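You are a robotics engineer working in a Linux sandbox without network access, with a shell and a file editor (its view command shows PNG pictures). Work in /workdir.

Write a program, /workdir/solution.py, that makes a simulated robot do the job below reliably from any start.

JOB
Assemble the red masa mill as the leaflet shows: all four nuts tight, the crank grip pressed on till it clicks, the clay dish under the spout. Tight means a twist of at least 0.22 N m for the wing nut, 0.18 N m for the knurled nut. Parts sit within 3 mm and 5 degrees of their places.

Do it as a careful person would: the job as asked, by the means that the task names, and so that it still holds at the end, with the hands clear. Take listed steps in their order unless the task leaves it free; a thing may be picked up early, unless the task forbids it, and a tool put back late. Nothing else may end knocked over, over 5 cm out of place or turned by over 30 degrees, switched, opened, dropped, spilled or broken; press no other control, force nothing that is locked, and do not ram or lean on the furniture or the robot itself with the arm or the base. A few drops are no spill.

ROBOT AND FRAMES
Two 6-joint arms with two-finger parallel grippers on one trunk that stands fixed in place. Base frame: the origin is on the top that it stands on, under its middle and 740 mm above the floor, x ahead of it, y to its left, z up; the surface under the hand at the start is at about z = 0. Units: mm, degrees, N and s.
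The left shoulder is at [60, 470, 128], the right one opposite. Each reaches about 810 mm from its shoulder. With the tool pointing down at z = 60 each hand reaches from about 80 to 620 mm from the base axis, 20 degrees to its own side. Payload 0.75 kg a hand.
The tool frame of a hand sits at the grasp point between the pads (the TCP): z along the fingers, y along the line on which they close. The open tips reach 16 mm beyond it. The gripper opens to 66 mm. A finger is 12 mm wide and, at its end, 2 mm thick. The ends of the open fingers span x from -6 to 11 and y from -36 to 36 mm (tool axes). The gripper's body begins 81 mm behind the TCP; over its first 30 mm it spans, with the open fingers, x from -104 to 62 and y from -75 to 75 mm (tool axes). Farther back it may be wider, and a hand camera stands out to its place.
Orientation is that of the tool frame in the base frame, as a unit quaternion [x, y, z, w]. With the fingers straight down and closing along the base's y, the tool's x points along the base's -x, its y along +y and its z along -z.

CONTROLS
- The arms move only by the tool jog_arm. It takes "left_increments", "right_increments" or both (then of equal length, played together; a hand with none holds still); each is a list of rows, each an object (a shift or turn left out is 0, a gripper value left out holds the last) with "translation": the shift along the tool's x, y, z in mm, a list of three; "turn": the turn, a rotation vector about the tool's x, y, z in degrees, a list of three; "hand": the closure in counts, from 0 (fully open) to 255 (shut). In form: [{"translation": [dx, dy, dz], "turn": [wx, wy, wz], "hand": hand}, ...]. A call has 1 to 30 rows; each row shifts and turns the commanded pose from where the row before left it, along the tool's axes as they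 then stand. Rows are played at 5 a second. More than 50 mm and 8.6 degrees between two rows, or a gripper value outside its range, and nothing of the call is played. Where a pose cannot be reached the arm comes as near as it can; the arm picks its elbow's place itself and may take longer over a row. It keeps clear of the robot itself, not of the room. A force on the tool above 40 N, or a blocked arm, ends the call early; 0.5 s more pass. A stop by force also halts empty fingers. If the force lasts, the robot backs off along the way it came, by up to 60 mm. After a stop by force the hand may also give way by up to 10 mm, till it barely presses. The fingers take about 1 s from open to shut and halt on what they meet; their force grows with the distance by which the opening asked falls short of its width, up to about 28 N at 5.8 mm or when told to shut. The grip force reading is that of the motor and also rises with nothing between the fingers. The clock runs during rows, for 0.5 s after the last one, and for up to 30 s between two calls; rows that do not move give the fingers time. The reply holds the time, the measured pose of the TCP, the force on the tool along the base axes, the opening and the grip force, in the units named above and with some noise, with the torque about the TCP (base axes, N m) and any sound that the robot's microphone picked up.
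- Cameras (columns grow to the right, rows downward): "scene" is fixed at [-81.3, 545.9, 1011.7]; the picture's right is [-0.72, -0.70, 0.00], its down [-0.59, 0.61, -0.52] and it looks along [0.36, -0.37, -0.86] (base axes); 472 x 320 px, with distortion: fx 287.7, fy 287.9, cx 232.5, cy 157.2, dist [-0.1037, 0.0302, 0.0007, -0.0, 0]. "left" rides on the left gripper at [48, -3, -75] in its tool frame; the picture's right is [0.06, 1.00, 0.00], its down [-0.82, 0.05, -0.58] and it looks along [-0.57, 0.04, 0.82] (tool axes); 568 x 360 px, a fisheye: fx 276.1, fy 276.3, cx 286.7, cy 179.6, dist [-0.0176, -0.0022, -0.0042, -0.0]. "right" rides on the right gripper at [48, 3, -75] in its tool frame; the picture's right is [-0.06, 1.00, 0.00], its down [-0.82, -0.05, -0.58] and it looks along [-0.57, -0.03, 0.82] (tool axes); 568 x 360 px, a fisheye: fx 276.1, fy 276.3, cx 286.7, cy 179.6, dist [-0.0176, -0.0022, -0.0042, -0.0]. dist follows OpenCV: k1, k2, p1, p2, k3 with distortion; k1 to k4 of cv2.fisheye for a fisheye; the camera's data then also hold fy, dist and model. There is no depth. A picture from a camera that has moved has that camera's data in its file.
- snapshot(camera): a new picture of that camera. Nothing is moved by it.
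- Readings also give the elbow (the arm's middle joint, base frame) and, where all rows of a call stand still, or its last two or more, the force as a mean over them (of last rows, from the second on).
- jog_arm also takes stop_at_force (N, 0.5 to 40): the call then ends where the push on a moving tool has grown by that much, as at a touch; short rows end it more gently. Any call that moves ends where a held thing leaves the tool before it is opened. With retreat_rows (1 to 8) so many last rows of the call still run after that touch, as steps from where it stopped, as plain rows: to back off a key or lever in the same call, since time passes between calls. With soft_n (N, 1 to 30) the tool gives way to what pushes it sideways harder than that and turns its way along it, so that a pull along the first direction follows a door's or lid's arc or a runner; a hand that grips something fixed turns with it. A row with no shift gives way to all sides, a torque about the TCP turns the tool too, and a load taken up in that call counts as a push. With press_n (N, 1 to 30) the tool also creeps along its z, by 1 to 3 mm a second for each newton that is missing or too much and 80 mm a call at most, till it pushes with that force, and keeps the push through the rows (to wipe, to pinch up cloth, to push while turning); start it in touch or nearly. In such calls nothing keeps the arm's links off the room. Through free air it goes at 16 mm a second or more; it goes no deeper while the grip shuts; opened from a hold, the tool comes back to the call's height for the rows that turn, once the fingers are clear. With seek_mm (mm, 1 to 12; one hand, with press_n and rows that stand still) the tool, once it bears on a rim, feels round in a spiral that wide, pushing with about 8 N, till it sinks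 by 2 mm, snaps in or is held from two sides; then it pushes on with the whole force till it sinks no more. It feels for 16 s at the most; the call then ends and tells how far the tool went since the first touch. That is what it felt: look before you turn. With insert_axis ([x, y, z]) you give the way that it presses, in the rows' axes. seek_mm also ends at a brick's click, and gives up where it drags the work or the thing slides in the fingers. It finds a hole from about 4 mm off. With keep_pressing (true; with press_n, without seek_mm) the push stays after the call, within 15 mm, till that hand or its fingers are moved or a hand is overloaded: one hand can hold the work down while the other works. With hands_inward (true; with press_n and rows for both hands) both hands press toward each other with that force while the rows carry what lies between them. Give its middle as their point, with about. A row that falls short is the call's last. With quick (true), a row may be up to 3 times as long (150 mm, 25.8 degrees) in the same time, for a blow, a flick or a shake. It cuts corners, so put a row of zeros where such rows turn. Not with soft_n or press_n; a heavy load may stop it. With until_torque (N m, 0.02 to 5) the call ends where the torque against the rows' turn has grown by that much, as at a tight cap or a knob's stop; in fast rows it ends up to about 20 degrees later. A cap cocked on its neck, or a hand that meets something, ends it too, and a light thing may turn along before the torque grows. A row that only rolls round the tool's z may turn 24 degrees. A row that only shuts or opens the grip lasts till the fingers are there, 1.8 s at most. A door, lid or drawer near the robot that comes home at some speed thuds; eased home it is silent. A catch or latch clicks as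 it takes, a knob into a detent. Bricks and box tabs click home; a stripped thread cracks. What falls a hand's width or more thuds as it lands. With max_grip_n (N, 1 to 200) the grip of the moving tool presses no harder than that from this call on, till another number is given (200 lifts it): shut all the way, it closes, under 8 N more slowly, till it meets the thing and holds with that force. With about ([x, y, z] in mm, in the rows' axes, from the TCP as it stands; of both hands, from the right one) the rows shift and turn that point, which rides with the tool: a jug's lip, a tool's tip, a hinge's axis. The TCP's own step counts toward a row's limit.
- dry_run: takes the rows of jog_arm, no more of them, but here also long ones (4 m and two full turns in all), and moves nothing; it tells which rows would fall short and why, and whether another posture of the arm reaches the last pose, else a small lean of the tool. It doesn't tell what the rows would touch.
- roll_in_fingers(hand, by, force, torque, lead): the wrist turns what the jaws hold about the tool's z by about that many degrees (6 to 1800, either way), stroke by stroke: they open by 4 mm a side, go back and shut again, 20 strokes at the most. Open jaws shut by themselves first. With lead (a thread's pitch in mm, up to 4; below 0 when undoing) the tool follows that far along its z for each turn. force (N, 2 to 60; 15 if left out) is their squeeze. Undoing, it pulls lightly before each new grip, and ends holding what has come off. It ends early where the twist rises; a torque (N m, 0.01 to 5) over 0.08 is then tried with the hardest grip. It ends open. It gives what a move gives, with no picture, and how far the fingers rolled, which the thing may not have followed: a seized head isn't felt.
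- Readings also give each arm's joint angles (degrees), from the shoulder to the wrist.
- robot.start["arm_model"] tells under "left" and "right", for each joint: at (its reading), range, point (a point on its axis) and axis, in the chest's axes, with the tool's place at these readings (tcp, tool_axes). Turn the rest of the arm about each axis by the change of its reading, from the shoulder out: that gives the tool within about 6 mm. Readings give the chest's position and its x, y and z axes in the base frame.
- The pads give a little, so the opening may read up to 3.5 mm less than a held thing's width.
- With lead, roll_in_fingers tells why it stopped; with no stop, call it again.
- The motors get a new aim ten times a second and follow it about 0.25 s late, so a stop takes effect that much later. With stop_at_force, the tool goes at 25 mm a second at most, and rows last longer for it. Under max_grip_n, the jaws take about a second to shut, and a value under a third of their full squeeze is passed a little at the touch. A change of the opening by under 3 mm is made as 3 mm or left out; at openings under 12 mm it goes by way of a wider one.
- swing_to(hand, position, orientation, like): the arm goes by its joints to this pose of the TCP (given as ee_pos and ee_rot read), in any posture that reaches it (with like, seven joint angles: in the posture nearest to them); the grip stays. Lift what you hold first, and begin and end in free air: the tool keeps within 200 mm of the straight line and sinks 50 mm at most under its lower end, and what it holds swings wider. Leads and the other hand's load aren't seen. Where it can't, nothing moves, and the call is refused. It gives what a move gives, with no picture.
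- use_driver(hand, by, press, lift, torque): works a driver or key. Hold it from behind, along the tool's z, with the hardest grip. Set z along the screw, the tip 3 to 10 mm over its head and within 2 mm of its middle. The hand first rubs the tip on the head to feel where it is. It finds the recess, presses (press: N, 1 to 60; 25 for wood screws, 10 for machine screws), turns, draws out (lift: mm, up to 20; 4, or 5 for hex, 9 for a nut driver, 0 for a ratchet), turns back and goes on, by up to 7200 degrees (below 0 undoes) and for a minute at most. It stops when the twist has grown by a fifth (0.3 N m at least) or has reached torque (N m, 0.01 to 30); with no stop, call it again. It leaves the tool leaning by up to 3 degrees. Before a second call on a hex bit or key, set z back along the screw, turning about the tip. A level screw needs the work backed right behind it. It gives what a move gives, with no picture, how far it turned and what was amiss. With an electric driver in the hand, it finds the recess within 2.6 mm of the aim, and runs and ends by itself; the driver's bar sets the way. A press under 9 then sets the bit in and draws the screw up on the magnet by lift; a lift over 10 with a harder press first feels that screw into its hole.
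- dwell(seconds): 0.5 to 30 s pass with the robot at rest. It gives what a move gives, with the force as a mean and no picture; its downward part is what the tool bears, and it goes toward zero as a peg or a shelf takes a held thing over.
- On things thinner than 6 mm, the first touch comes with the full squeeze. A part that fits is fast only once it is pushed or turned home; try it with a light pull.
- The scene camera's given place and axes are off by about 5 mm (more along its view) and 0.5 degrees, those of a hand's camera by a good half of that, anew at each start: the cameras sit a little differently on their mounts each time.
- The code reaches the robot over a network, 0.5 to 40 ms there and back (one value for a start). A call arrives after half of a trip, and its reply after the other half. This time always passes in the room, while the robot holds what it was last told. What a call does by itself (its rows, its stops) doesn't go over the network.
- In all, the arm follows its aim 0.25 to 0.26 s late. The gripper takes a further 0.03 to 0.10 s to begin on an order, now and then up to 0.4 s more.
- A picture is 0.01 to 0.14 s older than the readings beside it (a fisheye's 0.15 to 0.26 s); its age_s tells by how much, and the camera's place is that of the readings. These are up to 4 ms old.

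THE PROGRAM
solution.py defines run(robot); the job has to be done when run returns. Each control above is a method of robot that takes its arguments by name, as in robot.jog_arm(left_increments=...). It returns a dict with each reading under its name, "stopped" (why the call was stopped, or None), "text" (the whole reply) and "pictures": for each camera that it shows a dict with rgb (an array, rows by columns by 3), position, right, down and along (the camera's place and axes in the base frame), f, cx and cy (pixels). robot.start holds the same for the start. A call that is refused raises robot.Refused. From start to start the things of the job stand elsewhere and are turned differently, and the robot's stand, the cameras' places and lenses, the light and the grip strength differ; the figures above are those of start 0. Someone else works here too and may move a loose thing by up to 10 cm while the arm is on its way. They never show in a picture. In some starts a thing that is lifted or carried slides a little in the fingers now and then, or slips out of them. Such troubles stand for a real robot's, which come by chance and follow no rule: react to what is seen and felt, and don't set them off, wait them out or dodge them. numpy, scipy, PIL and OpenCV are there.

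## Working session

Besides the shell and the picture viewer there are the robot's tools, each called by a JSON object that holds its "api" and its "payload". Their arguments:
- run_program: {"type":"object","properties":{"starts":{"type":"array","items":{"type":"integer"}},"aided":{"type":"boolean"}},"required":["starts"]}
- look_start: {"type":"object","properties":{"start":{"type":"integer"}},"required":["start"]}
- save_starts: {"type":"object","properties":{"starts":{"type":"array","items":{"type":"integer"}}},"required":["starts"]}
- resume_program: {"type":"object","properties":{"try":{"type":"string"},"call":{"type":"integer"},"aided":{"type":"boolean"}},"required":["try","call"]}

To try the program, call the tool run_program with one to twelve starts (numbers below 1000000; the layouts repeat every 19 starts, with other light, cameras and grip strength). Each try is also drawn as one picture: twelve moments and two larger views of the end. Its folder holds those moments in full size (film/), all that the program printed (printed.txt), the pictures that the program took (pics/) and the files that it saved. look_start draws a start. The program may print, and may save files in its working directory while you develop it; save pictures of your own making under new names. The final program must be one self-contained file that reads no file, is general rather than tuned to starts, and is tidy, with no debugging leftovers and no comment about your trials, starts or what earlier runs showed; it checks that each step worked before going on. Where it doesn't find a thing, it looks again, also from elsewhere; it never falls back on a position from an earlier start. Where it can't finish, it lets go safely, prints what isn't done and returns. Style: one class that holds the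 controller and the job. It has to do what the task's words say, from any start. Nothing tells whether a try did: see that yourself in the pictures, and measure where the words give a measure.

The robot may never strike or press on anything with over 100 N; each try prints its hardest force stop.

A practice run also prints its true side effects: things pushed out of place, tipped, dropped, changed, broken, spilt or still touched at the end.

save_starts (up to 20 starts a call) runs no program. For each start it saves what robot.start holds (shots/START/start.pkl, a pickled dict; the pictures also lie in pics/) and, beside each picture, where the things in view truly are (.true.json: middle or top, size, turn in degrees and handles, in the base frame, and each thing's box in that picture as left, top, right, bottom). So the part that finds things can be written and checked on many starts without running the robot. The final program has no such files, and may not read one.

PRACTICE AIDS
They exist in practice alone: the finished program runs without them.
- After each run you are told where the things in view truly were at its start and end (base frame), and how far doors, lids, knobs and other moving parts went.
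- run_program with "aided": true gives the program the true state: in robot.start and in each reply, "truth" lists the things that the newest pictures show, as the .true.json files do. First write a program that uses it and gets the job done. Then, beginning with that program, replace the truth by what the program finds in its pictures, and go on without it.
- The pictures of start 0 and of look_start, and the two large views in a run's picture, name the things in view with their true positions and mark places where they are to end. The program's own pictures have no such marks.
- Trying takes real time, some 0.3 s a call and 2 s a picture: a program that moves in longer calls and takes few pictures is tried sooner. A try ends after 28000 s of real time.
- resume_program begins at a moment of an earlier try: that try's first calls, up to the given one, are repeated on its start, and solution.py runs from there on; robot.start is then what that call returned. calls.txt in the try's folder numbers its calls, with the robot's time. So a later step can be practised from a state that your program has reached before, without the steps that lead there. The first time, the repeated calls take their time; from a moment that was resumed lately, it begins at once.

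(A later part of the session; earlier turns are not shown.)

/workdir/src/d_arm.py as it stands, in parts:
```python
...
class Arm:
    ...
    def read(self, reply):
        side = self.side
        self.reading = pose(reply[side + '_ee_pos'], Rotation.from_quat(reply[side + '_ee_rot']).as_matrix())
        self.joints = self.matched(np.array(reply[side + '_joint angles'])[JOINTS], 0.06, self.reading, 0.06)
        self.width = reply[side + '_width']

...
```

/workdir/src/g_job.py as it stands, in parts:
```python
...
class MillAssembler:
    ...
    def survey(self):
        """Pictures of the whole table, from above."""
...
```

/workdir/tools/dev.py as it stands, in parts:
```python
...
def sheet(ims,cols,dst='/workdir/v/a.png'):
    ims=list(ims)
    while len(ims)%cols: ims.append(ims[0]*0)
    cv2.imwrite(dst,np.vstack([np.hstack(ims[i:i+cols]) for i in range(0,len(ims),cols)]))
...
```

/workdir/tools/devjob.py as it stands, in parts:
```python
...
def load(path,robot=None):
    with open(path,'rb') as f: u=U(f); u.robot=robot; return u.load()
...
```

```bash
cd /workdir && cat src/a_math.py src/b_shape.py src/e_parts.py
```

```text
import functools
import itertools

import cv2
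import numpy as np
from scipy.spatial import ConvexHull, cKDTree
from scipy.spatial.transform import Rotation

# ----------------------------------------------------------------------------------------------
# Poses: 4 x 4 matrices in millimetres. A twist is a shift (mm) and a rotation vector (rad).
# ----------------------------------------------------------------------------------------------

UP = np.array([0.0, 0.0, 1.0])
DEG = np.pi / 180


def rotation(vector):
    return cv2.Rodrigues(np.asarray(vector, float))[0]


def rotation_vector(matrix):
    return Rotation.from_matrix(matrix[:3, :3]).as_rotvec()


def pose(position=(0, 0, 0), axes=None):
    out = np.eye(4)
    out[:3, 3] = position
    if axes is not None:
        out[:3, :3] = axes
    return out


def upright(x, y, z=0.0, yaw=0.0):
    return pose((x, y, z), rotation(UP * yaw * DEG))


def inverse(p):
    return pose(-p[:3, :3].T @ p[:3, 3], p[:3, :3].T)


def carry(p, points):
    return np.asarray(points, float) @ p[:3, :3].T + p[:3, 3]


def shifted(p, shift):
    return pose(p[:3, 3] + shift, p[:3, :3])


def raised(p, height):
    return shifted(p, UP * height)


def spun(p, angle):
    """The pose turned about its own z axis."""
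    return p @ upright(0, 0, 0, angle)


def from_twist(twist):
    return pose(twist[:3], rotation(twist[3:]))


def to_twist(p):
    return np.r_[p[:3, 3], rotation_vector(p)]


def adjoint(p):
    """Takes a twist from the frame p to its parent."""
    out = np.zeros((6, 6))
    out[:3, :3] = out[3:, 3:] = p[:3, :3]
    out[:3, 3:] = np.cross(p[:3, 3], p[:3, :3].T).T
    return out


def spread(*sigmas):
    """Covariance of a twist from three spreads in mm and three in degrees."""
    return np.diag(np.r_[sigmas[:3], np.multiply(sigmas[3:], DEG)] ** 2)


def unit(vectors):
    vectors = np.asarray(vectors, float)
    return vectors / (np.linalg.norm(vectors, axis=-1, keepdims=True) + 1e-12)


def wrap(angle, period=360.0):
    return (angle + period / 2) % period - period / 2


def yaw_of(p):
    return np.degrees(np.arctan2(p[1, 0] - p[0, 1], p[0, 0] + p[1, 1]))


def tilt_of(p):
    return np.degrees(np.arccos(np.clip(p[2, 2], -1, 1)))


def heading(vector):
    return np.degrees(np.arctan2(vector[1], vector[0]))


def direction(angle):
    return np.array([np.cos(angle * DEG), np.sin(angle * DEG), 0.0])


def tool_axes(azimuth, lean):
    """Axes of a tool that leans from straight down so that its tips point towards the azimuth."""
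    return rotation(UP * azimuth * DEG) @ rotation((0, -lean * DEG, 0)) @ np.diag([-1.0, 1.0, -1.0])


def between(a, b, share):
    turn = rotation_vector(inverse(a) @ b)
    return pose(a[:3, 3] + share * (b[:3, 3] - a[:3, 3]), a[:3, :3] @ rotation(share * turn))


# ----------------------------------------------------------------------------------------------
# Shapes: what a part looks like from a given eye, and what it hides.
# ----------------------------------------------------------------------------------------------

class Shape:
    """Turned surfaces about upright axes and convex solids, with the edges that show in a picture."""

    def __init__(self):
        self.cones, self.solids, self.rings, self.lines, self.flanks = [], [], [], [], []

    def turned(self, profile, at=(0, 0), rings=None, flanks=None):
        """A surface turned from (radius, height) corners; rings and flanks pick those that show."""
        for i, (a, b) in enumerate(zip(profile, profile[1:])):
            self.cones.append((*at, *a, *b))
            if a[1] != b[1] and (flanks is None or i in flanks):
                self.flanks.append((*at, *a, *b))
        self.rings += [(*at, *c) for i, c in enumerate(profile) if c[0] > 0 and (rings is None or i in rings)]
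        return self

    def solid(self, corners):
        hull = ConvexHull(corners)
        self.solids.append((np.unique(hull.equations.round(5), axis=0), hull.points[hull.simplices]))
        return self

    def box(self, low, high, frame=None, edges='xyz'):
        frame = np.eye(4) if frame is None else frame
        self.solid(carry(frame, list(itertools.product(*zip(low, high)))))
        for axis in ('xyz'.index(name) for name in edges):
            for corner in itertools.product(*zip(low, high)):
                if corner[axis] == low[axis]:
                    end = np.array(corner, float)
                    end[axis] = high[axis]
                    self.lines.append(carry(frame, [corner, end]))
        return self

    def path(self, *corners):
        self.lines += [np.array(pair, float) for pair in zip(corners, corners[1:])]
        return self

    def square(self, side, z):
        h = side / 2
        return self.path((h, h, z), (-h, h, z), (-h, -h, z), (h, -h, z), (h, h, z))

    def outline(self, eye, step):
        """Points on the edges as seen from the eye, about a step apart, and their tangents."""
        points, tangents, lines = [], [], list(self.lines)
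        for x, y, r, z in self.rings:
            count = max(12, int(2 * np.pi * r / step))
            a = np.arange(count) * 2 * np.pi / count
            points.append(np.c_[x + r * np.cos(a), y + r * np.sin(a), np.full(count, z)])
            tangents.append(np.c_[-np.sin(a), np.cos(a), np.zeros(count)])
        for x, y, r0, z0, r1, z1 in self.flanks:
            away = np.hypot(eye[0] - x, eye[1] - y)
            at_eye = r0 + (r1 - r0) * (eye[2] - z0) / (z1 - z0)
            if away > abs(at_eye):
                for side in (1, -1):
                    a = np.arctan2(eye[1] - y, eye[0] - x) + side * np.arccos(at_eye / away)
                    lines.append(np.array([(x + r * np.cos(a), y + r * np.sin(a), z) for r, z in ((r0, z0), (r1, z1))]))
        for a, b in lines:
            count = max(1, int(np.linalg.norm(b - a) / step))
            points.append(a + np.outer((np.arange(count) + 0.5) / count, b - a))
            tangents.append(np.tile(unit(b - a), (count, 1)))
        return np.vstack(points), np.vstack(tangents)

    def depth(self, origins, ways, near=0.0):
        """How far each ray goes before it meets the shape (infinite where it passes by)."""
        origins, ways = np.broadcast_arrays(np.asarray(origins, np.float32), np.asarray(ways, np.float32))
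        best = np.full(len(ways), np.inf, np.float32)
        with np.errstate(all='ignore'):
            for x, y, r0, z0, r1, z1 in self.cones:
                ox, oy, oz = origins[:, 0] - x, origins[:, 1] - y, origins[:, 2]
                dx, dy, dz = ways.T
                if z0 == z1:
                    t = (z0 - oz) / dz
                    r = np.hypot(ox + t * dx, oy + t * dy)
                    best = np.where((t > near) & (t < best) & (r >= min(r0, r1)) & (r <= max(r0, r1)), t, best)
                    continue
                slope = (r1 - r0) / (z1 - z0)
                r = r0 + slope * (oz - z0)
                a = dx * dx + dy * dy - (slope * dz) ** 2
                b = ox * dx + oy * dy - r * slope * dz
                root = np.sqrt(b * b - a * (ox * ox + oy * oy - r * r))
                for t in ((-b - root) / a, (-b + root) / a):
                    z = oz + t * dz
                    best = np.where((t > near) & (t < best) & (z >= min(z0, z1)) & (z <= max(z0, z1)), t, best)
            for planes, _ in self.solids:
                facing = ways @ planes[:, :3].T + 1e-9
                t = -(origins @ planes[:, :3].T + planes[:, 3]) / facing
                enter, leave = np.where(facing < 0, t, near).max(1), np.where(facing > 0, t, np.inf).min(1)
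                t = np.maximum(enter, near)
                best = np.where((leave > t) & (t < best), t, best)
        return best

    def hides(self, points, eye, near=1.0):
        ways = eye - points
        return self.depth(points, unit(ways), near) < np.linalg.norm(ways, axis=1)

    def cloud(self, step):
        """Points all over the surface, about a step apart."""
        patches = []
        for x, y, r0, z0, r1, z1 in self.cones:
            a, share = np.meshgrid(np.linspace(0, 2 * np.pi, int(12 * max(r0, r1) / step) + 6),
                                   np.linspace(0, 1, int(2 * np.hypot(r1 - r0, z1 - z0) / step) + 2))
            r = r0 + share * (r1 - r0)
            patches.append(np.dstack([x + r * np.cos(a), y + r * np.sin(a), z0 + share * (z1 - z0)]))
        for a, b, c in (triangle for _, triangles in self.solids for triangle in triangles):
            u, v = np.meshgrid(*(np.linspace(0, 1, int(2 * np.linalg.norm(side) / step) + 2) for side in (b - a, c - a)))
            patches.append((a + u[..., None] * (b - a) + v[..., None] * (c - a))[u + v <= 1])
        corners = [triangles.reshape(-1, 3) for _, triangles in self.solids]
        points = np.vstack(corners + [patch.reshape(-1, 3) for patch in patches])
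        return points[np.unique(np.floor(points / step).astype(int) @ (1 << 24, 1 << 12, 1), return_index=True)[1]]


# ----------------------------------------------------------------------------------------------
# The mill and its parts. Each has its origin in the middle of its underside, with z up.
# ----------------------------------------------------------------------------------------------

STUDS = [86.3 * direction(angle) for angle in (0, 120, 240)]
ROUND = range(0, 360, 15)
SQUARE = (0, 90, 180, 270)


def mill_shape():
    shape = Shape().turned([(11, 45), (11, 59), (59.8, 59), (59.8, 87.8), (70, 87.8), (70, 90.8), (75, 90.8), (74, 87.8),
                            (74, 48), (40, 48), (40, 6.3)], rings=(1, 3, 6, 8), flanks=(7,))
    for stud in STUDS:
        shape.turned([(0, 114), (2.8, 114), (2.8, 87.1)], stud[:2], rings=(1,))
        shape.turned([(0, 87.1), (13.2, 87.1), (13.2, 73), (0, 73)], stud[:2], rings=(1,))
    for side in (1, -1):
        shape.turned([(0, 196.7), (4, 196.7), (4, 178.7), (7.3, 178.7), (7.3, 21), (13, 21), (13, 6.3)], (0, side * 108.3),
                     rings=(1, 3), flanks=(1, 3))
        shape.box((-11.9, side * 121.7, 0), (11.9, side * 142.1, 4.2))
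    return shape.box((-51.4, -121.7, 0), (51.4, 121.7, 6.3)).box((-103, -30, 48), (-66, 30, 72), edges='')


def block_shape():
    return Shape().box((-69, -34.8, 0), (30, 34.8, 27)).box((-53.6, -24.4, 27), (-43.4, 24.4, 36.5))


def bush_shape(flange, body, length):
    profile = [(6.2, 0), (body, 0), (body, length), (flange, length), (flange, length + 10), (7.5, length + 10),
               (6.2, length + 8.7), (6.2, 0)]
    return Shape().turned(profile, rings=(1, 3, 4, 6), flanks=(1, 3))


def spindle_shape():
    shape = Shape().turned([(0, 182), (2.9, 182), (2.9, 166.4)], rings=(1,))
    shape.turned([(0, 153.2), (5.9, 153.2), (5.9, 89.7)], rings=(1,)).turned([(0, 0), (5.9, 0), (5.9, 20)], rings=(1,))
    shape.box((-6.9, -6.9, 20), (6.9, 6.9, 89.7), edges='z').square(13.8, 89.7)
    return shape.box((-4.1, -4.1, 153.2), (4.1, 4.1, 166.4), edges='z').square(8.2, 166.4)


def wiper_shape():
    shape = Shape().turned([(0, 9), (16.2, 9), (16.2, 18), (0, 18)]).square(14.4, 18)
    for angle in SQUARE:
        shape.box((16.5, -1.7, 0), (56, 1.7, 18), upright(0, 0, 0, angle))
    return shape


def plate_shape():
    return Shape().turned([(0, 0), (50, 0), (50, 10), (14.8, 10), (14.8, 24), (0, 24)], rings=(1, 2, 4)).square(14.4, 24)


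def worm_shape():
    shape = Shape().turned([(0, 0), (12.4, 0), (12.4, 34), (0, 34)], rings=(2,), flanks=()).square(14.2, 34)
    return shape.turned([(12.4, 1), (16.5, 2), (16.5, 28), (12.4, 30)], rings=(), flanks=())


def upper_shape():
    shape = Shape().turned([(20.7, 0), (73.5, 0), (73.5, 10), (26.5, 10), (26.5, 30), (20.7, 30), (20.7, 0)],
                           rings=(1, 2, 4, 5), flanks=(3,))
    for stud in STUDS:
        shape.turned([(3.6, 0), (11.6, 0), (11.6, 10), (3.6, 10), (3.6, 0)], stud[:2], rings=(2, 3), flanks=())
    return shape


def wing_nut_shape():
    shape = Shape().turned([(3.1, 0), (6.8, 0), (6.8, 10.3), (3.1, 10.3), (3.1, 0)], rings=(1, 2, 3), flanks=(1,))
    wing = np.array([(6.8, 0, 2.8), (11.8, 0, 5.8), (16.3, 0, 11.3), (16.3, 0, 16.6), (14.5, 0, 18.4), (8.9, 0, 18.4),
                     (6.8, 0, 10.3)])
    for end in (1, -1):
        faces = [wing * (end, 1, 1) + (0, side, 0) for side in (1.8, -1.8)]
        shape.path(*faces[0]).path(*faces[1]).path(faces[0][3], faces[1][3]).solid(np.vstack(faces))
    return shape


def bridge_shape():
    shape = Shape().turned([(10.3, 0), (18.5, 0), (18.5, 14), (11.3, 14), (10.3, 13), (10.3, 0)], rings=(1, 2, 4), flanks=(1,))
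    for end in (1, -1):
        shape.turned([(4.3, 0), (11.9, 0), (11.9, 14), (5.3, 14), (4.3, 13), (4.3, 0)], (end * 108, 0), (1, 2, 4), (1,))
        shape.box((end * 15, -9, 1), (end * 100, 9, 12.5), edges='x')
    return shape


def crank_shape():
    shape = Shape().turned([(0, 0), (14, 0), (14, 14), (0, 14)]).square(8.6, 14).box((12, -6.6, 0), (100, 6.6, 8.2), edges='x')
    return shape.turned([(0, 0), (12.4, 0), (12.4, 8.9), (3.6, 8.9), (3.6, 29.5), (0, 29.5)], (110.5, 0), rings=(1, 2, 4))


def ring_shape(inner, outer, height):
    return Shape().turned([(inner, 0), (outer, 0), (outer, height), (inner, height), (inner, 0)], rings=(1, 2, 3), flanks=())


def hopper_shape():
    return Shape().turned([(27, 0), (30, 0), (30, 20), (63, 70), (60.5, 70), (27, 20), (27, 0)], rings=(1, 3, 4, 5), flanks=(1, 2))


def knurled_nut_shape():
    return Shape().turned([(0, 0), (13.7, 0), (13.7, 13), (8, 14.5), (0, 15)], rings=(1, 2), flanks=(1,))


def grip_shape():
    return Shape().turned([(0, 0), (11.6, 0), (11.7, 23), (13.9, 33.3), (9, 42), (0, 42)], rings=(1, 3, 4), flanks=(1, 2, 3))


def dish_shape():
    return Shape().turned([(0, 0), (34, 0), (46, 10), (55, 39), (52, 39), (43, 12), (32, 4), (0, 4)], rings=(2, 3, 4), flanks=(2,))


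def holds(point, leans, azimuths=(0,), spins=ROUND, slant=0):
    """Tool poses that pinch a part at a point, each with a cost that grows along the list of leans."""
    return [(rank, upright(0, 0, 0, spin) @ pose(point, rotation((slant * DEG, 0, 0)) @ tool_axes(azimuth, lean)) @ inverse(PINCH))
            for rank, lean in enumerate(leans) for azimuth in azimuths for spin in spins]


class Thing:
    """A part: its shape, how it is held, and its place in the base frame or in the hand that holds it."""

    def __init__(self, name, shape, turns=ROUND, width=0, grips=(), seat=None):
        self.name, self.shape, self.turns, self.width, self.grips, self.seat = name, shape, turns, width, grips, seat
        self.fine, self.coarse = shape.cloud(3), shape.cloud(8)
        self.size = np.linalg.norm(self.coarse, axis=1).max()
        self.place, self.holder, self.seated = None, None, False

    def where(self):
        return self.place if self.holder is None else self.holder.tool() @ self.place


def make_things():
    any_lean = (0, 10, -10, 20, 30, 40, 45)
    steep = (45, 50, 40, 35, 55, 30, 20, 10, 0)
    return [
        Thing('mill', mill_shape(), (0,)),
        Thing('block', block_shape(), (0,)),
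        Thing('bronze bush', bush_shape(15.7, 10.6, 12), ROUND, 31, holds((0, 0, 18), any_lean), upright(0, 0, 47)),
        Thing('spindle', spindle_shape(), SQUARE, 13, holds((0, 0, 78), (50, 55, 60, 65), spins=SQUARE), upright(0, 0, 49)),
        Thing('wiper', wiper_shape(), SQUARE, 31, holds((0, 0, 17), steep, (45,), SQUARE), upright(0, 0, 60)),
        Thing('grinding plate', plate_shape(), SQUARE, 29, holds((0, 0, 18.5), steep), upright(0, 0, 78)),
        Thing('worm', worm_shape(), SQUARE, 32, holds((0, 0, 24), steep), upright(0, 0, 102)),
        Thing('gasket', ring_shape(59.8, 69.5, 4), ROUND, 9, holds((0, 64.6, 4), any_lean, (0, 180)), upright(0, 0, 87.8)),
        Thing('upper plate', upper_shape(), (0, 120, 240), 53, holds((0, 0, 21), steep), upright(0, 0, 91.8)),
        *(Thing('wing nut', wing_nut_shape(), (0, 180), 13, holds((0, 0, 8), any_lean, spins=(0, 180)), pose(stud + UP * 101.8))
          for stud in STUDS),
        Thing('hopper', hopper_shape(), ROUND, 2, holds((0, 55, 60), (0, 10, -10), (0, 180), slant=-33.5), upright(0, 0, 101.8)),
        Thing('bridge', bridge_shape(), (0, 180), 36, holds((0, 0, 7), any_lean, spins=(0, 180)), upright(0, 0, 178.7, 90)),
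        Thing('nylon bush', bush_shape(14.7, 9.6, 14), ROUND, 29, holds((0, 0, 20), any_lean), upright(0, 0, 178.7)),
        Thing('crank', crank_shape(), (0,), 13, holds((30, 0, 6), any_lean, (0, 180), (0,)), upright(0, 0, 202.7, -90)),
        Thing('washer', ring_shape(3.4, 11.9, 3), ROUND, 23, holds((0, 0, 4), any_lean + (50, 55)), upright(0, 0, 216.7)),
        Thing('knurled nut', knurled_nut_shape(), ROUND, 27, holds((0, 0, 8), any_lean), upright(0, 0, 219.7)),
        Thing('crank grip', grip_shape(), ROUND, 24, holds((0, 0, 20), any_lean), upright(0, -110.5, 211.6)),
        Thing('dish', dish_shape(), ROUND, 3, holds((0, 50.5, 29), (0, 10, 20, -10), (0, 180), slant=-17), upright(-110, 0, 0)),
    ]
```

```bash
cd /workdir && cat src/g_job.py
```

```text
# ----------------------------------------------------------------------------------------------
# The controller and the job.
# ----------------------------------------------------------------------------------------------

ROOMY = 16.0      # mm kept clear around a hand that travels
TALLEST = 200.0   # nothing on the table is higher; the hands stay above it till they have seen the table
FAR = 40.0        # gaps wider than this count alike


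class Trouble(Exception):
    """A step did not go as it should."""


def span(a, b):
    """Roughly how far a hand's parts move between two poses."""
    return max(np.linalg.norm(a[:3, 3] - b[:3, 3]), 4.5 * np.linalg.norm(rotation_vector(inverse(a) @ b)) / DEG)


class MillAssembler:
    def __init__(self, robot):
        self.robot, self.reply = robot, robot.start
        self.left, self.right = self.arms = [Arm(side, robot.start) for side in ('left', 'right')]
        self.things = make_things()
        self.named = {thing.name: thing for thing in self.things}
        self.mill = self.named['mill']
        self.belief = Belief([(arm, name) for arm in self.arms for name in ('offsets', 'mount', 'bias')]
                             + [(thing, 'place') for thing in self.things])
        self.floor = TALLEST
        self.fixtures = Shape().turned([(45, 0), (45, 700)], (-10, 0)).box((565, 110, 0), (760, 600, 260)).cloud(12)

    def other(self, arm):
        return self.right if arm is self.left else self.left

    # Moving ------------------------------------------------------------------------------------

    def order(self, control, **arguments):
        self.reply = getattr(self.robot, control)(**arguments)
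        for arm in self.arms:
            arm.read(self.reply)
        return self.reply

    def take_over(self, arm):
        """Sets the arm's command to where the arm stands, so that later rows start from a known pose."""
        aim = arm.joints + arm.sag
        tool = arm.forward(aim)
        self.order('swing_to', hand=arm.side, position=tool[:3, 3].tolist(),
                   orientation=Rotation.from_matrix(tool[:3, :3]).as_quat().tolist(), like=np.insert(aim, 2, 0).tolist())
        arm.aim = aim

    @staticmethod
    def rows(arm, aims):
        """The rows that lead the command through these joint aims."""
        rows, tools = [], [arm.forward(aim) for aim in [arm.aim, *aims]]
        for a, b in zip(tools, tools[1:]):
            count = int(span(a, b) // 38) + 1
            for i in range(count):
                step = to_twist(inverse(between(a, b, i / count)) @ between(a, b, (i + 1) / count))
                rows.append({'translation': step[:3].tolist(), 'turn': (step[3:] / DEG).tolist()})
        return rows

    def play(self, arm, aims, width=None, rest=0, **options):
        rows = self.rows(arm, aims) + [{'translation': [0, 0, 0]} for _ in range(rest)]
        if width is not None:
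            rows[0]['hand'] = int(round(255 * (1 - np.clip(width / OPEN, 0, 1))))
        arm.aim = aims[-1] if len(aims) else arm.aim
        for first in range(0, len(rows), 30):
            reply = self.order('jog_arm', **{arm.side + '_increments': rows[first:first + 30]}, **options)
            if reply['stopped'] or 'out of reach' in reply['text']:
                self.take_over(arm)
                raise Trouble(f"the {arm.side} arm stopped: {reply['stopped'] or 'out of reach'}")

    def glide(self, arm, way, pace, rest=0, lead=None, width=None):
        """Follows joint waypoints at a pace in mm a row, leading each joint by its friction and sag.

        With a lead the tool is taken to be in touch, so that falling short teaches nothing about the sag."""
        way = np.array([arm.joints, *way])
        tools = [arm.forward(joints) for joints in way]
        lengths = np.array([span(a, b) + 1e-3 for a, b in zip(tools, tools[1:])])
        middles = np.cumsum(lengths) - lengths / 2
        limits = np.r_[np.broadcast_to(pace, len(lengths)), 5, 5]
        paces = np.sqrt((limits ** 2 + 16 * abs(middles[:, None] - np.r_[middles, 0, lengths.sum()])).min(1))
        clock = np.r_[0, np.cumsum(lengths / paces)]
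        times = np.linspace(0, clock[-1], int(np.ceil(clock[-1])) + 1)
        samples = np.transpose([np.interp(times, clock, column) for column in way.T])
        extra = np.zeros(6) if lead is None else lead
        side, aims = np.clip((arm.aim - arm.joints - arm.sag) / PLAY, -1, 1), []
        for before, joints in zip(samples, samples[1:]):
            side = np.clip(side + (joints - before) / 0.1, -1, 1)
            aims.append(joints + arm.sag + side * PLAY + extra)
        self.play(arm, aims, width, rest)
        if lead is None:
            arm.sag = arm.sag + 0.7 * np.clip(way[-1] - arm.joints, -1, 1) * (abs(side) == 1)

    @staticmethod
    def line(arm, start, end):
        """Joint waypoints along a straight line; None where some of it is out of reach."""
        count = int(span(start, end) // 8) + 1
        way = [arm.joints_for(between(start, end, (i + 1) / count), 0) for i in range(count)]
        return None if any(joints is None for joints in way) else way

    def slide(self, arm, tool, pace=10, **options):
        way = self.line(arm, arm.tool(), tool)
        if way is None:
            raise Trouble(f'the {arm.side} arm cannot reach along its way')
        self.glide(arm, way, pace, **options)

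    def set_fingers(self, arm, width):
        self.play(arm, [], width, rest=1)

    # Keeping clear -----------------------------------------------------------------------------

    def obstacles(self, arm, without=()):
        clouds = [carry(thing.where(), thing.fine) for thing in self.things
                  if thing.place is not None and thing.holder is not arm and thing not in without]
        return cKDTree(np.vstack(clouds + [self.fixtures, self.other(arm).cloud()]), balanced_tree=False, compact_nodes=False)

    @staticmethod
    def gap(obstacles, points, limit=FAR):
        return min(obstacles.query(points, distance_upper_bound=limit)[0].min(), limit)

    def hand_gap(self, arm, obstacles, joints, width, step=4, limit=FAR):
        """The room around the hand and arm. Fingertips may come closer to the table than the rest."""
        cloud = hand_cloud(round(width), step)
        points = carry(arm.tool(joints), cloud)
        return min(self.gap(obstacles, points, limit), (points[:, 2] + 8 * (cloud[:, 2] > -15)).min() - self.floor,
                   self.gap(obstacles, arm.links(joints)[:24], limit + 35) - 35)

    def load_gap(self, arm, obstacles, joints):
        if arm.load is None:
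            return FAR
        points = carry(arm.tool(joints) @ arm.load.place, arm.load.coarse)
        return min(self.gap(obstacles, points), points[:, 2].min())

    def way_out(self, arm, obstacles, joints, width):
        """Waypoints from a tight place to where there is room to travel; None if there is no such way."""
        def gaps(at):
            return np.array([self.hand_gap(arm, obstacles, at, width, limit=ROOMY + 3), self.load_gap(arm, obstacles, at)])

        start, first = arm.tool(joints), gaps(joints)
        if first.min() >= ROOMY:
            return []
        back, home = -start[:3, 2], unit((arm.shoulder - start[:3, 3]) * (1, 1, 0))
        ways = [UP, back] if arm.load else [back, UP]
        for way in ways + ([unit(UP + home), home] if first[1] > 4 else []):
            waypoints = []
            for distance in range(6, 260, 6):
                waypoints.append(arm.joints_for(shifted(start, way * distance), 0))
                if waypoints[-1] is None:
                    break
                now = gaps(waypoints[-1])
                if (now < np.where(first > 3, 2.2, 0)).any():
                    break
                if now.min() >= ROOMY:
                    return waypoints
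                first = np.where(now > 5, np.maximum(first, now), first) if arm.load is None else first
        return None

    def crossing(self, arm, obstacles, start, end, width):
        """Waypoints and their room on the straight way between two postures; None if it is not clear."""
        count = int(max(span(arm.forward(start), arm.forward(end)), 6 * abs(end - start).max()) // 15) + 1
        way, gaps = np.linspace(start, end, count + 1)[1:], []
        for joints in way:
            gaps.append(min(self.hand_gap(arm, obstacles, joints, width, 8), self.load_gap(arm, obstacles, joints)))
            if gaps[-1] < ROOMY - 3 or joints[4] < 8:
                return None
        return list(zip(way, gaps))

    def route(self, arm, obstacles, start, end, width):
        """A clear way between two roomy postures: straight, else over raised or drawn-in ones."""
        def detour(joints, up, inward):
            tool = arm.tool(joints)
            return arm.joints_for(shifted(tool, UP * up + inward * unit((arm.shoulder - tool[:3, 3]) * (1, 1, 0))))

        middle = (start + end) / 2
        shifts = [(up, inward) for up in (0, 40, 80, 140, 210, 280) for inward in (0, 70, 150)][1:]
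        options = [[]] + [[detour(joints, *shift)] for shift in shifts for joints in (middle, start, end)]
        options += [[detour(start, *a), detour(end, *b)] for a in shifts[2::2] for b in shifts[2::2]]
        options = [[start, *vias, end] for vias in options if all(via is not None for via in vias)]
        crossing = functools.lru_cache(None)(lambda a, b: self.crossing(arm, obstacles, np.array(a), np.array(b), width))
        for stops in sorted(options, key=lambda stops: (abs(np.diff(stops, axis=0)) * (3, 3, 2, 1, 1, 1)).max(1).sum()):
            legs = list(zip(map(tuple, stops), map(tuple, stops[1:])))
            if all(crossing(*leg) for leg in legs):
                return [point for leg in legs for point in crossing(*leg)]
        return None

    def travel(self, arm, tool, width=None, rest=1):
        """Takes the tool to a pose anywhere, clear of everything that is known."""
        obstacles, goal = self.obstacles(arm), arm.joints_for(tool, 0)
        if goal is None:
            raise Trouble(f'the {arm.side} arm cannot reach its goal')
        widest = arm.width if width is None else max(width, arm.width)
        out = self.way_out(arm, obstacles, arm.joints, arm.width)
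        back = self.way_out(arm, obstacles, goal, arm.width if width is None else width)
        middle = None
        if out is not None and back is not None:
            middle = self.route(arm, obstacles, ([arm.joints] + out)[-1], ([goal] + back)[-1], widest)
        if middle is None:
            raise Trouble(f'the {arm.side} arm finds no clear way')
        if out and width is not None:
            self.glide(arm, out, 12)
            out = []
        way = out + [joints for joints, _ in middle] + ([goal] + back)[-2::-1]
        paces = [12] * len(out) + [np.clip(gap, 12, 34) for _, gap in middle] + [12] * len(back)
        self.glide(arm, way, paces, rest, width=width)
        arm.bias = np.eye(4)
        self.belief.reset((arm, 'bias'), spread(0.6, 0.6, 0.6, 0.15, 0.15, 0.15))

    # Seeing ------------------------------------------------------------------------------------

    def snapshot(self, arm):
        """A picture with the arm, joints and opening that it was taken with."""
        picture = self.robot.snapshot(camera=arm.side)['pictures'][arm.side]
        arm.joints = arm.matched(arm.joints, 0.5, camera_pose(picture) @ inverse(arm.given_mount), 0.02)
        return picture, arm, arm.joints, arm.width

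    @staticmethod
    def view(snapshot):
        picture, arm, joints, width = snapshot
        view = View(picture, arm, joints)
        for polygon in finger_covers(width):
            view.cover(carry(inverse(arm.mount), polygon))
        return view

    @staticmethod
    def arm_terms(arm, joints, frame, sign):
        """How the arm's errors move its tool, as a twist in this frame."""
        return [((arm, 'offsets'), sign * adjoint(inverse(frame)) @ arm.twists(joints + arm.offsets)),
                ((arm, 'bias'), sign * adjoint(inverse(frame) @ arm.tool(joints)))]

    def dependence(self, view, thing):
        """How all the unknowns move a thing as this view shows it."""
        arm, place = view.arm, thing.where()
        terms = [((thing, 'place'), np.eye(6)), ((arm, 'mount'), -adjoint(inverse(place) @ view.eye()))]
        terms += self.arm_terms(arm, view.joints, place, -1)
        if thing.holder:
            terms += self.arm_terms(thing.holder, thing.holder.joints, place, 1)
        return self.belief.dependence(terms)

    def hiders(self, view, thing):
        """The shapes, in the camera's frame, that may stand before a thing."""
        eye, into, other = view.eye()[:3, 3], inverse(view.eye()), self.other(view.arm)
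        way = thing.where()[:3, 3] - eye
        hiders = [(hand_shape(round(other.width)), into @ other.tool())]
        for near in self.things:
            if near is not thing and near.place is not None:
                off = near.where()[:3, 3] - eye
                if np.linalg.norm(off - way * np.clip(off @ way / (way @ way), 0, 1)) < near.size + thing.size:
                    hiders.append((near.shape, into @ near.where()))
        return hiders

    def locate(self, view, thing, least=0.35):
        """Looks for a thing where it is believed to be, and improves all beliefs if it is seen there."""
        expected, dependence = inverse(view.eye()) @ thing.where(), self.dependence(view, thing)
        fit = view.fit(thing.shape, expected, self.belief.doubt(dependence), self.hiders(view, thing))
        if fit is None or fit.support < least or self.belief.surprise(dependence, *fit.evidence(expected)) > 5:
            return None
        self.belief.update(dependence, *fit.evidence(expected))
        return fit

    def look(self, arms, things):
        """Takes a picture with each hand and returns the things that were seen."""
        views = [self.view(self.snapshot(arm)) for arm in arms]
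        return {thing for thing in things for view in views if self.locate(view, thing)}

    def believe(self, thing, place, doubt, holder=None):
        if thing.holder:
            thing.holder.load = None
        thing.place, thing.holder = place, holder
        if holder:
            holder.load = thing
        self.belief.reset((thing, 'place'), doubt)

    @staticmethod
    def viewpoint(arm, target, distance, azimuth, lean, roll=0):
        """The tool pose whose camera has the target at this distance, ahead of the fingertips."""
        sight = unit((-0.3, 0, 0.95))
        axes = tool_axes(azimuth, lean) @ rotation(sight * roll * DEG)
        return pose(target - axes @ (arm.mount[:3, 3] + sight * distance), axes)

    def bearing(self, arm, point):
        return heading(point - arm.shoulder)

    def park(self, arm):
        home = pose(arm.shoulder * (1, 1, 0) + 260 * direction(-15 * np.sign(arm.shoulder[1])) + UP * 290,
                    tool_axes(-15 * np.sign(arm.shoulder[1]), 20))
        if span(arm.tool(), home) > 30:
            self.travel(arm, home, rest=0)

    # Calibrating -------------------------------------------------------------------------------

    def learn_mount(self, snapshot):
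        """The fingers show in their own camera's picture and tell how it sits on the hand."""
        picture, arm, joints, width = snapshot
        dependence, expected = self.belief.dependence([((arm, 'mount'), -adjoint(arm.mount))]), inverse(arm.mount)
        fit = View(picture, arm, joints).fit(finger_edges(width), expected, self.belief.doubt(dependence))
        if fit and fit.support > 0.6:
            self.belief.update(dependence, *fit.evidence(expected))

    def doubt_arms(self, share):
        for arm in self.arms:
            self.belief.reset((arm, 'offsets'), np.diag(share * np.array([1.3, 0.5, 0.5, 3, 3, 3])) ** 2)
            self.belief.reset((arm, 'mount'), share ** 2 * spread(2.5, 2.5, 4, 0.3, 0.3, 0.3))

    def learn_from_mill(self, snapshot):
        arm = snapshot[1]
        self.belief.reset((arm, 'bias'), spread(0.3, 0.3, 0.3, 0.08, 0.08, 0.08))
        fit = self.locate(self.view(snapshot), self.mill, 0.45)
        arm.bias = np.eye(4)
        return fit

    def photograph(self, arm, target, distance, turn=0, leans=(-10, 5, 20, 35), roll=0):
        """A snapshot of the target from the nearest viewpoint like this that has room; None if none has."""
        obstacles = self.obstacles(arm)
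        for farther, lean in itertools.product((0, 30, 60, 100, 140), leans):
            tool = self.viewpoint(arm, target, distance + farther, self.bearing(arm, target) + turn, lean, roll)
            joints = arm.joints_for(tool, 6)
            if joints is not None and self.hand_gap(arm, obstacles, joints, arm.width, 8) > ROOMY + 4:
                self.travel(arm, tool, rest=2)
                return self.snapshot(arm)
        return None

    def survey(self):
        """Pictures of the whole table, from above."""
        targets = {self.right: [(220, -60), (370, -90), (540, -160), (350, -290), (190, -270)],
                   self.left: [(440, 520), (260, 470), (440, 300), (250, 260), (230, 70), (380, 110)]}
        snapshots = []
        for arm in (self.right, self.left):
            self.park(self.other(arm))
            snapshots += [self.photograph(arm, np.array([*target, 0.0]), 310) for target in targets[arm]]
        return [snapshot for snapshot in snapshots if snapshot]

    def find_mill(self, snapshots):
        """The mill is the largest red patch."""
        patches = []
        for snapshot in snapshots:
            red, green, blue = np.moveaxis(cv2.blur(np.asarray(snapshot[0]['rgb'], np.float32), (3, 3)) + 8, 2, 0)
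            mask = (red > 1.4 * green) & (red > 1.3 * blue) & (green < 1.3 * blue)
            _, _, stats, middles = cv2.connectedComponentsWithStats(mask.astype(np.uint8))
            patches += [(area, middle, snapshot) for area, middle in zip(stats[1:, 4], middles[1:])]
        for _, middle, snapshot in sorted(patches, key=lambda patch: -patch[0])[:4]:
            view, fits = self.view(snapshot), []
            spot = view.spot(middle, 65)
            for yaw in (0, 12, -12):
                self.believe(self.mill, upright(*spot[:2], 0, yaw), spread(15, 15, 0.01, 0.01, 0.01, 4))
                doubt = self.belief.doubt(self.dependence(view, self.mill))
                fit = view.fit(self.mill.shape, inverse(view.eye()) @ self.mill.place, doubt, keep=10)
                fits += [fit] if fit else []
            best = max(fits, key=lambda fit: fit.support, default=None)
            if best and best.support > 0.45:
                place = view.eye() @ best.place
                self.believe(self.mill, upright(*place[:2, 3], 0, yaw_of(place)), spread(20, 20, 0.01, 0.01, 0.01, 4))
                self.belief.update(self.dependence(view, self.mill), *best.evidence(inverse(view.eye()) @ self.mill.place))
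                return
        raise Trouble('the mill is not in sight')

    def calibrate(self, snapshots):
        """Finds each arm's joint and camera errors from pictures of the mill, which is bolted down."""
        looks = {self.left: [(260, 35, 25, 40), (260, -20, 30, -45), (250, 10, 0, 85), (250, 10, 5, -80), (280, 15, 42, 0),
                             (230, 20, 0, 0)],
                 self.right: [(340, 0, 35, 0), (320, -25, 40, 35), (320, 20, 40, -40), (330, 0, 35, 80), (330, 0, 35, -80),
                              (400, -5, 45, 0)]}
        for arm in self.arms:
            self.park(self.other(arm))
            for distance, turn, lean, roll in looks[arm]:
                snapshot = self.photograph(arm, carry(self.mill.place, (0, 0, 80)), distance, turn, (lean, lean + 8), roll)
                if snapshot:
                    snapshots.append(snapshot)
                    self.learn_from_mill(snapshot)
        for share in (0.5, 0.3):
            self.doubt_arms(share)
            self.belief.reset((self.mill, 'place'), spread(3, 3, 0.01, 0.01, 0.01, 0.5))
            for arm in self.arms:
                for snapshot in [snapshot for snapshot in snapshots if snapshot[1] is arm][:3]:
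                    self.learn_mount(snapshot)
            seen = [snapshot[1] for snapshot in snapshots if self.learn_from_mill(snapshot)]
        if min(seen.count(arm) for arm in self.arms) < 4:
            raise Trouble('the mill does not show clearly enough')
        self.doubt_arms(0)
        self.belief.reset((self.mill, 'place'), np.zeros((6, 6)))

    def get_ready(self):
        for arm in self.arms:
            self.take_over(arm)
        self.doubt_arms(1)
        snapshots = self.survey()
        for arm in self.arms:
            self.learn_mount(next(snapshot for snapshot in snapshots if snapshot[1] is arm))
        self.find_mill(snapshots)
        self.calibrate(snapshots)
        return snapshots
```

```bash
cd /workdir && cat tools/dev.py tools/devjob.py tools/fake.py tools/mont.py tools/crop.py; cat solution.py; ls runs
```

```text
import glob as _g, pickle, json, sys, time
for _f in sorted(_g.glob('/workdir/src/*.py')): exec(compile(open(_f).read(),_f,'exec'))
sys.path.insert(0,'/workdir/tools')
from base import readlog
np.set_printoptions(precision=2,suppress=True,linewidth=220)
def draw(v,items,box,size=600,gain=1.4):
    x,y,h=box; k=size/(2*h); M=np.array([[k,0,-(x-h)*k],[0,k,-(y-h)*k]])
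    src=getattr(v,'rgb',v.image)
    im=cv2.warpAffine(np.ascontiguousarray(src[:,:,::-1]).astype(np.uint8),M,(size,size),flags=cv2.INTER_CUBIC); im=(255*(im/255.)**(1/gain)).astype(np.uint8)
    for uv,col in items:
        for p in (uv-[x-h,y-h])*k:
            if np.isfinite(p).all() and abs(p).max()<1e4: cv2.circle(im,(int(round(p[0])),int(round(p[1]))),1,col,-1)
    return im
def sheet(ims,cols,dst='/workdir/v/a.png'):
    ims=list(ims)
    while len(ims)%cols: ims.append(ims[0]*0)
    cv2.imwrite(dst,np.vstack([np.hstack(ims[i:i+cols]) for i in range(0,len(ims),cols)]))
def overlay(v,sh,rel,size=450,pad=1.3,text='',others=(),dots=True):
    P,T=v.visible(sh,rel,others)
    if len(P)<2: return np.zeros((size,size,3),np.uint8)
    uv=v.project(carry(rel,P)); c=(uv.max(0)+uv.min(0))/2; h=max((uv.max(0)-uv.min(0)).max()/2*pad,12)
    im=draw(v,[(uv,(255,0,255))] if dots else [],(c[0],c[1],h),size); cv2.putText(im,text,(4,14),0,0.5,(0,255,255)); return im
def shots_of(run):
    """(index, side, picture, last reading) for each snapshot of a logged run"""
    L=readlog(f'/workdir/runs/{run}/log.pkl'); last=L[0][2]; out=[]
    for i,(n,kw,r,dt) in enumerate(L):
        if n=='snapshot': out.append((i,kw['camera'],r['pictures'][kw['camera']],last))
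        elif 'left_ee_pos' in r: last=r
    return L[0][2],out
import os; os.environ['OPENBLAS_NUM_THREADS']='1'; os.environ['OMP_NUM_THREADS']='1'
import sys,types,traceback
exec(open('/workdir/tools/dev.py').read()); cv2.setNumThreads(0)
import io
class Counted:
    def __init__(s,robot): s._r=robot; s.start=robot.start; s.Refused=robot.Refused; s.n=0; s.t=0; s.real=0; s.truth={}; s.note(robot.start)
    def note(s,r):
        s.t=r.get('time_s',s.t); w=0
        for t in r.get('truth') or []:
            n=t['name']
            if n=='wing nut': n+=str(w); w+=1
            s.truth[n]=t
    def __getattr__(s,name):
        def f(**kw):
            t=time.time(); s.n+=1; r=getattr(s._r,name)(**kw); s.real+=time.time()-t; s.note(r); return r
        return f
class P(pickle.Pickler):
    def persistent_id(s,o):
        if isinstance(o,Counted): return 'robot'
        if isinstance(o,type) and o.__name__ in ('Arm','Thing','Shape','Belief','Dev','MillAssembler','Fit','View','Exp') : return o.__name__
class U(pickle.Unpickler):
    def persistent_load(s,k): return s.robot if k=='robot' else globals().get(k,Dev)
def save(o,path):
    with open(path,'wb') as f: P(f).dump(o)
def load(path,robot=None):
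    with open(path,'rb') as f: u=U(f); u.robot=robot; return u.load()
def fmt(p): return '%s yaw %.1f tilt %.1f'%(p[:3,3].round(1),yaw_of(p),tilt_of(p))
class Dev(MillAssembler):
    verbose=True; keep=True
    def __init__(s,robot):
        super().__init__(Counted(robot)); s.moves=[]; s.fits=[]
    def say(s,*a): print(f'[{s.robot.n} {s.robot.t:.0f}s]',*a,flush=True)
    def log(s,*a):
        with open('log.txt','a') as f: print(f'[{s.robot.n} {s.robot.t:.0f}s]',*a,file=f)
    def order(s,control,**kw):
        r=super().order(control,**kw)
        if control!='jog_arm' or r['stopped'] or 'sound' in r or any(w in r['text'] for w in ('click','thud','crack','reach')): s.log(control,r['stopped'],{k:v for k,v in r.items() if not k.startswith(('left_','right_','chest','head','text','pictures','truth','time_s','stopped'))},'|'.join(l for l in r['text'].split('\n') if not l.startswith(('left_','right_','chest','head','time_s')))[:500])
        return r
    def glide(s,arm,way,pace,rest=0,lead=None,width=None):
        q0,aim0,sag0=arm.joints,arm.aim,arm.sag
        super().glide(arm,way,pace,rest,lead,width)
        s.moves.append((s.robot.n,arm.side,q0,aim0,sag0,way[-1],way[-2] if len(way)>1 else q0,arm.aim,arm.joints,lead is None,arm.load and arm.load.name,s.reply[arm.side+'_force'],s.reply[arm.side+'_wrist_torque']))
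    def snapshot(s,arm):
        r=super().snapshot(arm); r[0]['n']=s.robot.n; return r
    def view(s,snapshot):
        v=MillAssembler.view(snapshot); v.rgb=snapshot[0]['rgb']; v.n=snapshot[0].get('n',0); return v
    def locate(s,view,thing,least=0.35,**kw):
        before=inverse(view.eye())@thing.where(); dep=s.dependence(view,thing); got=[]; orig=view.fit
        def fit(*a,**k): got.append((orig(*a,**k),a)); return got[-1][0]
        view.fit=fit; sur=[]; so=s.belief.surprise; s.belief.surprise=lambda *a:(sur.append(so(*a)),sur[-1])[1]
        try: r=super().locate(view,thing,least,**kw)
        finally: del view.fit; del s.belief.surprise
        f=got[-1][0] if got else None
        if f is None: s.log('fit',view.n,view.arm.side[0],thing.name,'hidden'); return r
        d=to_twist(inverse(before)@f.place)
        s.log('fit',view.n,view.arm.side[0],thing.name,'OK' if r else 'REJ','sup %.2f n %d sur %.1f'%(f.support,len(f.points),sur[-1] if sur else -1),'d',np.r_[d[:3],d[3:]/DEG].round(1),'dist %.0f'%np.linalg.norm(f.place[:3,3]))
        if s.keep:
            uv=view.project(carry(f.place,f.points)); c=(uv.max(0)+uv.min(0))/2; h=max((uv.max(0)-uv.min(0)).max()/2*1.3,25)
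            im=draw(view,[(uv,(255,0,255) if r else (0,0,255))],(c[0],c[1],h),400); cv2.putText(im,'%d%s %s %.2f'%(view.n,view.arm.side[0],thing.name,f.support),(4,14),0,0.5,(0,255,255))
            os.makedirs('fits',exist_ok=True); cv2.imwrite('fits/%04d_%s.jpg'%(view.n,thing.name.replace(' ','_')),im)
        return r
    def checkpoint(s,name):
        save(s,f'ck_{name}.pkl'); s.say('checkpoint',name,'call',s.robot.n,'cpu %.0f real %.0f'%(time.process_time(),s.robot.real))
    @classmethod
    def resume(cls,robot,path):
        s=load(path,Counted(robot)); s.__class__=cls; s.reply=robot.start; s.moves=[]
        for a in s.arms: a.read(robot.start)
        new=make_things()
        for a,b in zip(s.things,new):
            for k,v in vars(b).items():
                if k not in ('place','holder','seated') or not hasattr(a,k): setattr(a,k,v)
        return s
exec(open('/workdir/tools/devjob.py').read())
class Fake:
    """kinematic stand-in for planner tests"""
    class Refused(Exception): pass
    def __init__(s,n):
        s.start=pickle.load(open(f'/workdir/shots/{n}/start.pkl','rb')); s.arms={h:Arm(h,s.start) for h in ('left','right')}
        s.cmd={h:a.forward(a.joints) for h,a in s.arms.items()}; s.w={h:66. for h in s.arms}; s.t=0
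        s.start['truth']=json.load(open(f'/workdir/shots/{n}/pics/000_scene.true.json'))
        if isinstance(s.start['truth'],dict): s.start['truth']=s.start['truth']['things']
    def reply(s):
        r={'stopped':None,'text':'','time_s':s.t,'pictures':{}}
        for h,a in s.arms.items():
            T=s.cmd[h]; q=a.solve(T); assert q is not None
            r.update({h+'_ee_pos':T[:3,3],h+'_ee_rot':Rotation.from_matrix(T[:3,:3]).as_quat(),h+'_joint angles':np.insert(q,2,0),h+'_width':s.w[h],h+'_force':[0,0,0],h+'_wrist_torque':[0,0,0]})
        return r
    def jog_arm(s,left_increments=(),right_increments=(),**kw):
        for h,rows in (('left',left_increments),('right',right_increments)):
            assert len(rows)<=30
            for r in rows:
                t,w=np.array(r.get('translation',[0,0,0])),np.array(r.get('turn',[0,0,0])); assert np.linalg.norm(t)<=50 and np.linalg.norm(w)<=8.6
                s.cmd[h]=s.cmd[h]@from_twist(np.r_[t,w*DEG])
                if 'hand' in r: s.w[h]=66*(1-r['hand']/255)
        s.t+=0.5+0.2*max(len(left_increments),len(right_increments)); return s.reply()
    def dry_run(s,**kw): return {'text':'every row is in reach','stopped':None}
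    def swing_to(s,hand,position,orientation,like=None):
        s.cmd[hand]=pose(position,Rotation.from_quat(orientation).as_matrix()); return s.reply()
    def snapshot(s,camera):
        p=dict(s.start['pictures'][camera]); c=s.cmd[camera]@s.arms[camera].given_mount; p.update(position=c[:3,3],right=c[:3,0],down=c[:3,1],along=c[:3,2]); return {'pictures':{camera:p}}
import sys, cv2, numpy as np
# usage: mont.py dst cols scale files...
dst=sys.argv[1]; cols=int(sys.argv[2]); s=float(sys.argv[3]); fs=sys.argv[4:]
ims=[]
for f in fs:
    im=cv2.imread(f); im=cv2.resize(im,None,fx=s,fy=s,interpolation=cv2.INTER_CUBIC if s>1 else cv2.INTER_AREA)
    cv2.putText(im,'/'.join(f.split('/')[-3:]).replace('pics/','').replace('.png',''),(4,14),0,0.5,(0,255,255),1)
    ims.append(im)
h=max(i.shape[0] for i in ims); w=max(i.shape[1] for i in ims)
rows=(len(ims)+cols-1)//cols
out=np.zeros((rows*h,cols*w,3),np.uint8)
for k,i in enumerate(ims): out[(k//cols)*h:(k//cols)*h+i.shape[0],(k%cols)*w:(k%cols)*w+i.shape[1]]=i
cv2.imwrite(dst,out)
import sys, cv2, numpy as np
# crop.py dst cols size gain  file:x:y:half ...   (square crops with pixel ticks)
dst=sys.argv[1]; cols=int(sys.argv[2]); size=int(sys.argv[3]); gain=float(sys.argv[4]); out=[]
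for a in sys.argv[5:]:
    f,x,y,h=a.split(':'); x,y,h=int(x),int(y),int(h); im=cv2.imread(f); s=size/(2*h)
    M=np.array([[s,0,-(x-h)*s],[0,s,-(y-h)*s]]); im=cv2.warpAffine(im,M,(size,size),flags=cv2.INTER_CUBIC)
    im=(255*(im/255.)**(1/gain)).astype(np.uint8)
    st=10 if h<=60 else 20 if h<130 else 50
    for u in range((x-h)//st*st+st,x+h,st): cv2.line(im,(int((u-x+h)*s),0),(int((u-x+h)*s),6),(0,255,255)); cv2.putText(im,str(u),(int((u-x+h)*s)-12,18),0,0.35,(0,255,255))
    for v in range((y-h)//st*st+st,y+h,st): cv2.line(im,(0,int((v-y+h)*s)),(6,int((v-y+h)*s)),(0,255,255)); cv2.putText(im,str(v),(8,int((v-y+h)*s)+4),0,0.35,(0,255,255))
    cv2.putText(im,f.split('/')[-1][:-4],(size-90,size-6),0,0.45,(255,255,0)); out.append(im)
while len(out)%cols: out.append(out[0]*0)
cv2.imwrite(dst,np.vstack([np.hstack(out[i:i+cols]) for i in range(0,len(out),cols)]))
exec(open('/workdir/tools/devjob.py').read(),globals())
def run(robot):
    s=Dev(robot); s.keep=False
    try:
        shots=s.get_ready()
        s.say('mill',fmt(s.mill.place),*[(a.offsets.round(1),to_twist(inverse(a.given_mount)@a.mount)[:3].round(1)) for a in s.arms])
        save((s,shots,robot.start.get('truth')),'survey.pkl'); s.checkpoint('ready')
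    except Exception: traceback.print_exc(file=sys.stdout); save(s,'fail.pkl')
002_start1
003_start0
004_start4
005_start4
006_start15
006_start4
006_start8
007_start15
007_start4
008_start1
008_start4
008_start8
009_start4
010_start1
010_start2
010_start3
010_start4
010_start5
010_start6
010_start7
010_start8
```

View /workdir/start0/pics/000_scene.png

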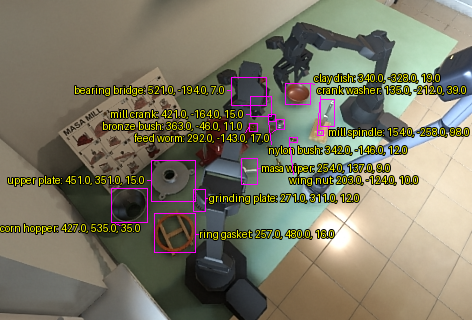

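```bash
cd /workdir && ls runs/010_start1 runs/010_start1/pics | head -60; ls v | head -50
```

```text
runs/010_start1:
calls.txt
ck_ready.pkl
film
film.png
log.txt
pics
printed.txt
solution.py
survey.pkl

runs/010_start1/pics:
000_left.json
000_left.png
000_right.json
000_right.png
000_scene.json
000_scene.png
006_right.json
006_right.png
009_right.json
009_right.png
011_right.json
011_right.png
014_right.json
014_right.png
016_right.json
016_right.png
020_left.json
020_left.png
023_left.json
023_left.png
025_left.json
025_left.png
028_left.json
028_left.png
030_left.json
030_left.png
033_left.json
033_left.png
036_left.json
036_left.png
040_left.json
040_left.png
044_left.json
044_left.png
047_left.json
047_left.png
051_right.json
051_right.png
053_right.json
053_right.png
056_right.json
056_right.png
058_right.json
058_right.png
006_start15.pkl
006_start4.pkl
006_start8.pkl
a.png
a1.png
a2.png
b.png
c.png
cal6.pkl
finger.pkl
mill.pkl
o15.txt
o4.txt
o8.txt
```

```bash
cd /workdir && cat > tools/f1.py <<'E'
exec(open('/workdir/tools/devjob.py').read())
n=int(sys.argv[1])
s,shots,truth=load(f'/workdir/runs/010_start{n}/survey.pkl')
ims=[]
for sn in shots[:12]:
    ims.append(np.ascontiguousarray(sn[0]['rgb'][:,:,::-1]))
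sheet(ims,3)
for t in truth: print(t['name'],t['centre'],t.get('yaw'))
E
python tools/f1.py 8
```

```text
bronze bush [287.0, -91.0, 11.0] -62.0
mill spindle [192.0, -267.0, 98.0] -114.0
masa wiper [204.0, 141.0, 9.0] -49.0
grinding plate [252.0, 319.0, 12.0] -96.0
corn hopper [441.0, 541.0, 35.0] -99.0
feed worm [358.0, -188.0, 17.0] -69.0
ring gasket [257.0, 504.0, 16.0] -107.0
upper plate [452.0, 352.0, 15.0] -90.0
bearing bridge [559.0, -109.0, 7.0] -80.0
nylon bush [303.0, -188.0, 12.0] -82.0
mill crank [463.0, -103.0, 15.0] -115.0
crank washer [212.0, -221.0, 39.0] -114.0
clay dish [355.0, -296.0, 19.0] -92.0
wing nut [243.0, 14.0, 10.0] -7.0
wing nut [319.0, -1.0, 10.0] 17.0
wing nut [171.0, -98.0, 10.0] 49.0
```

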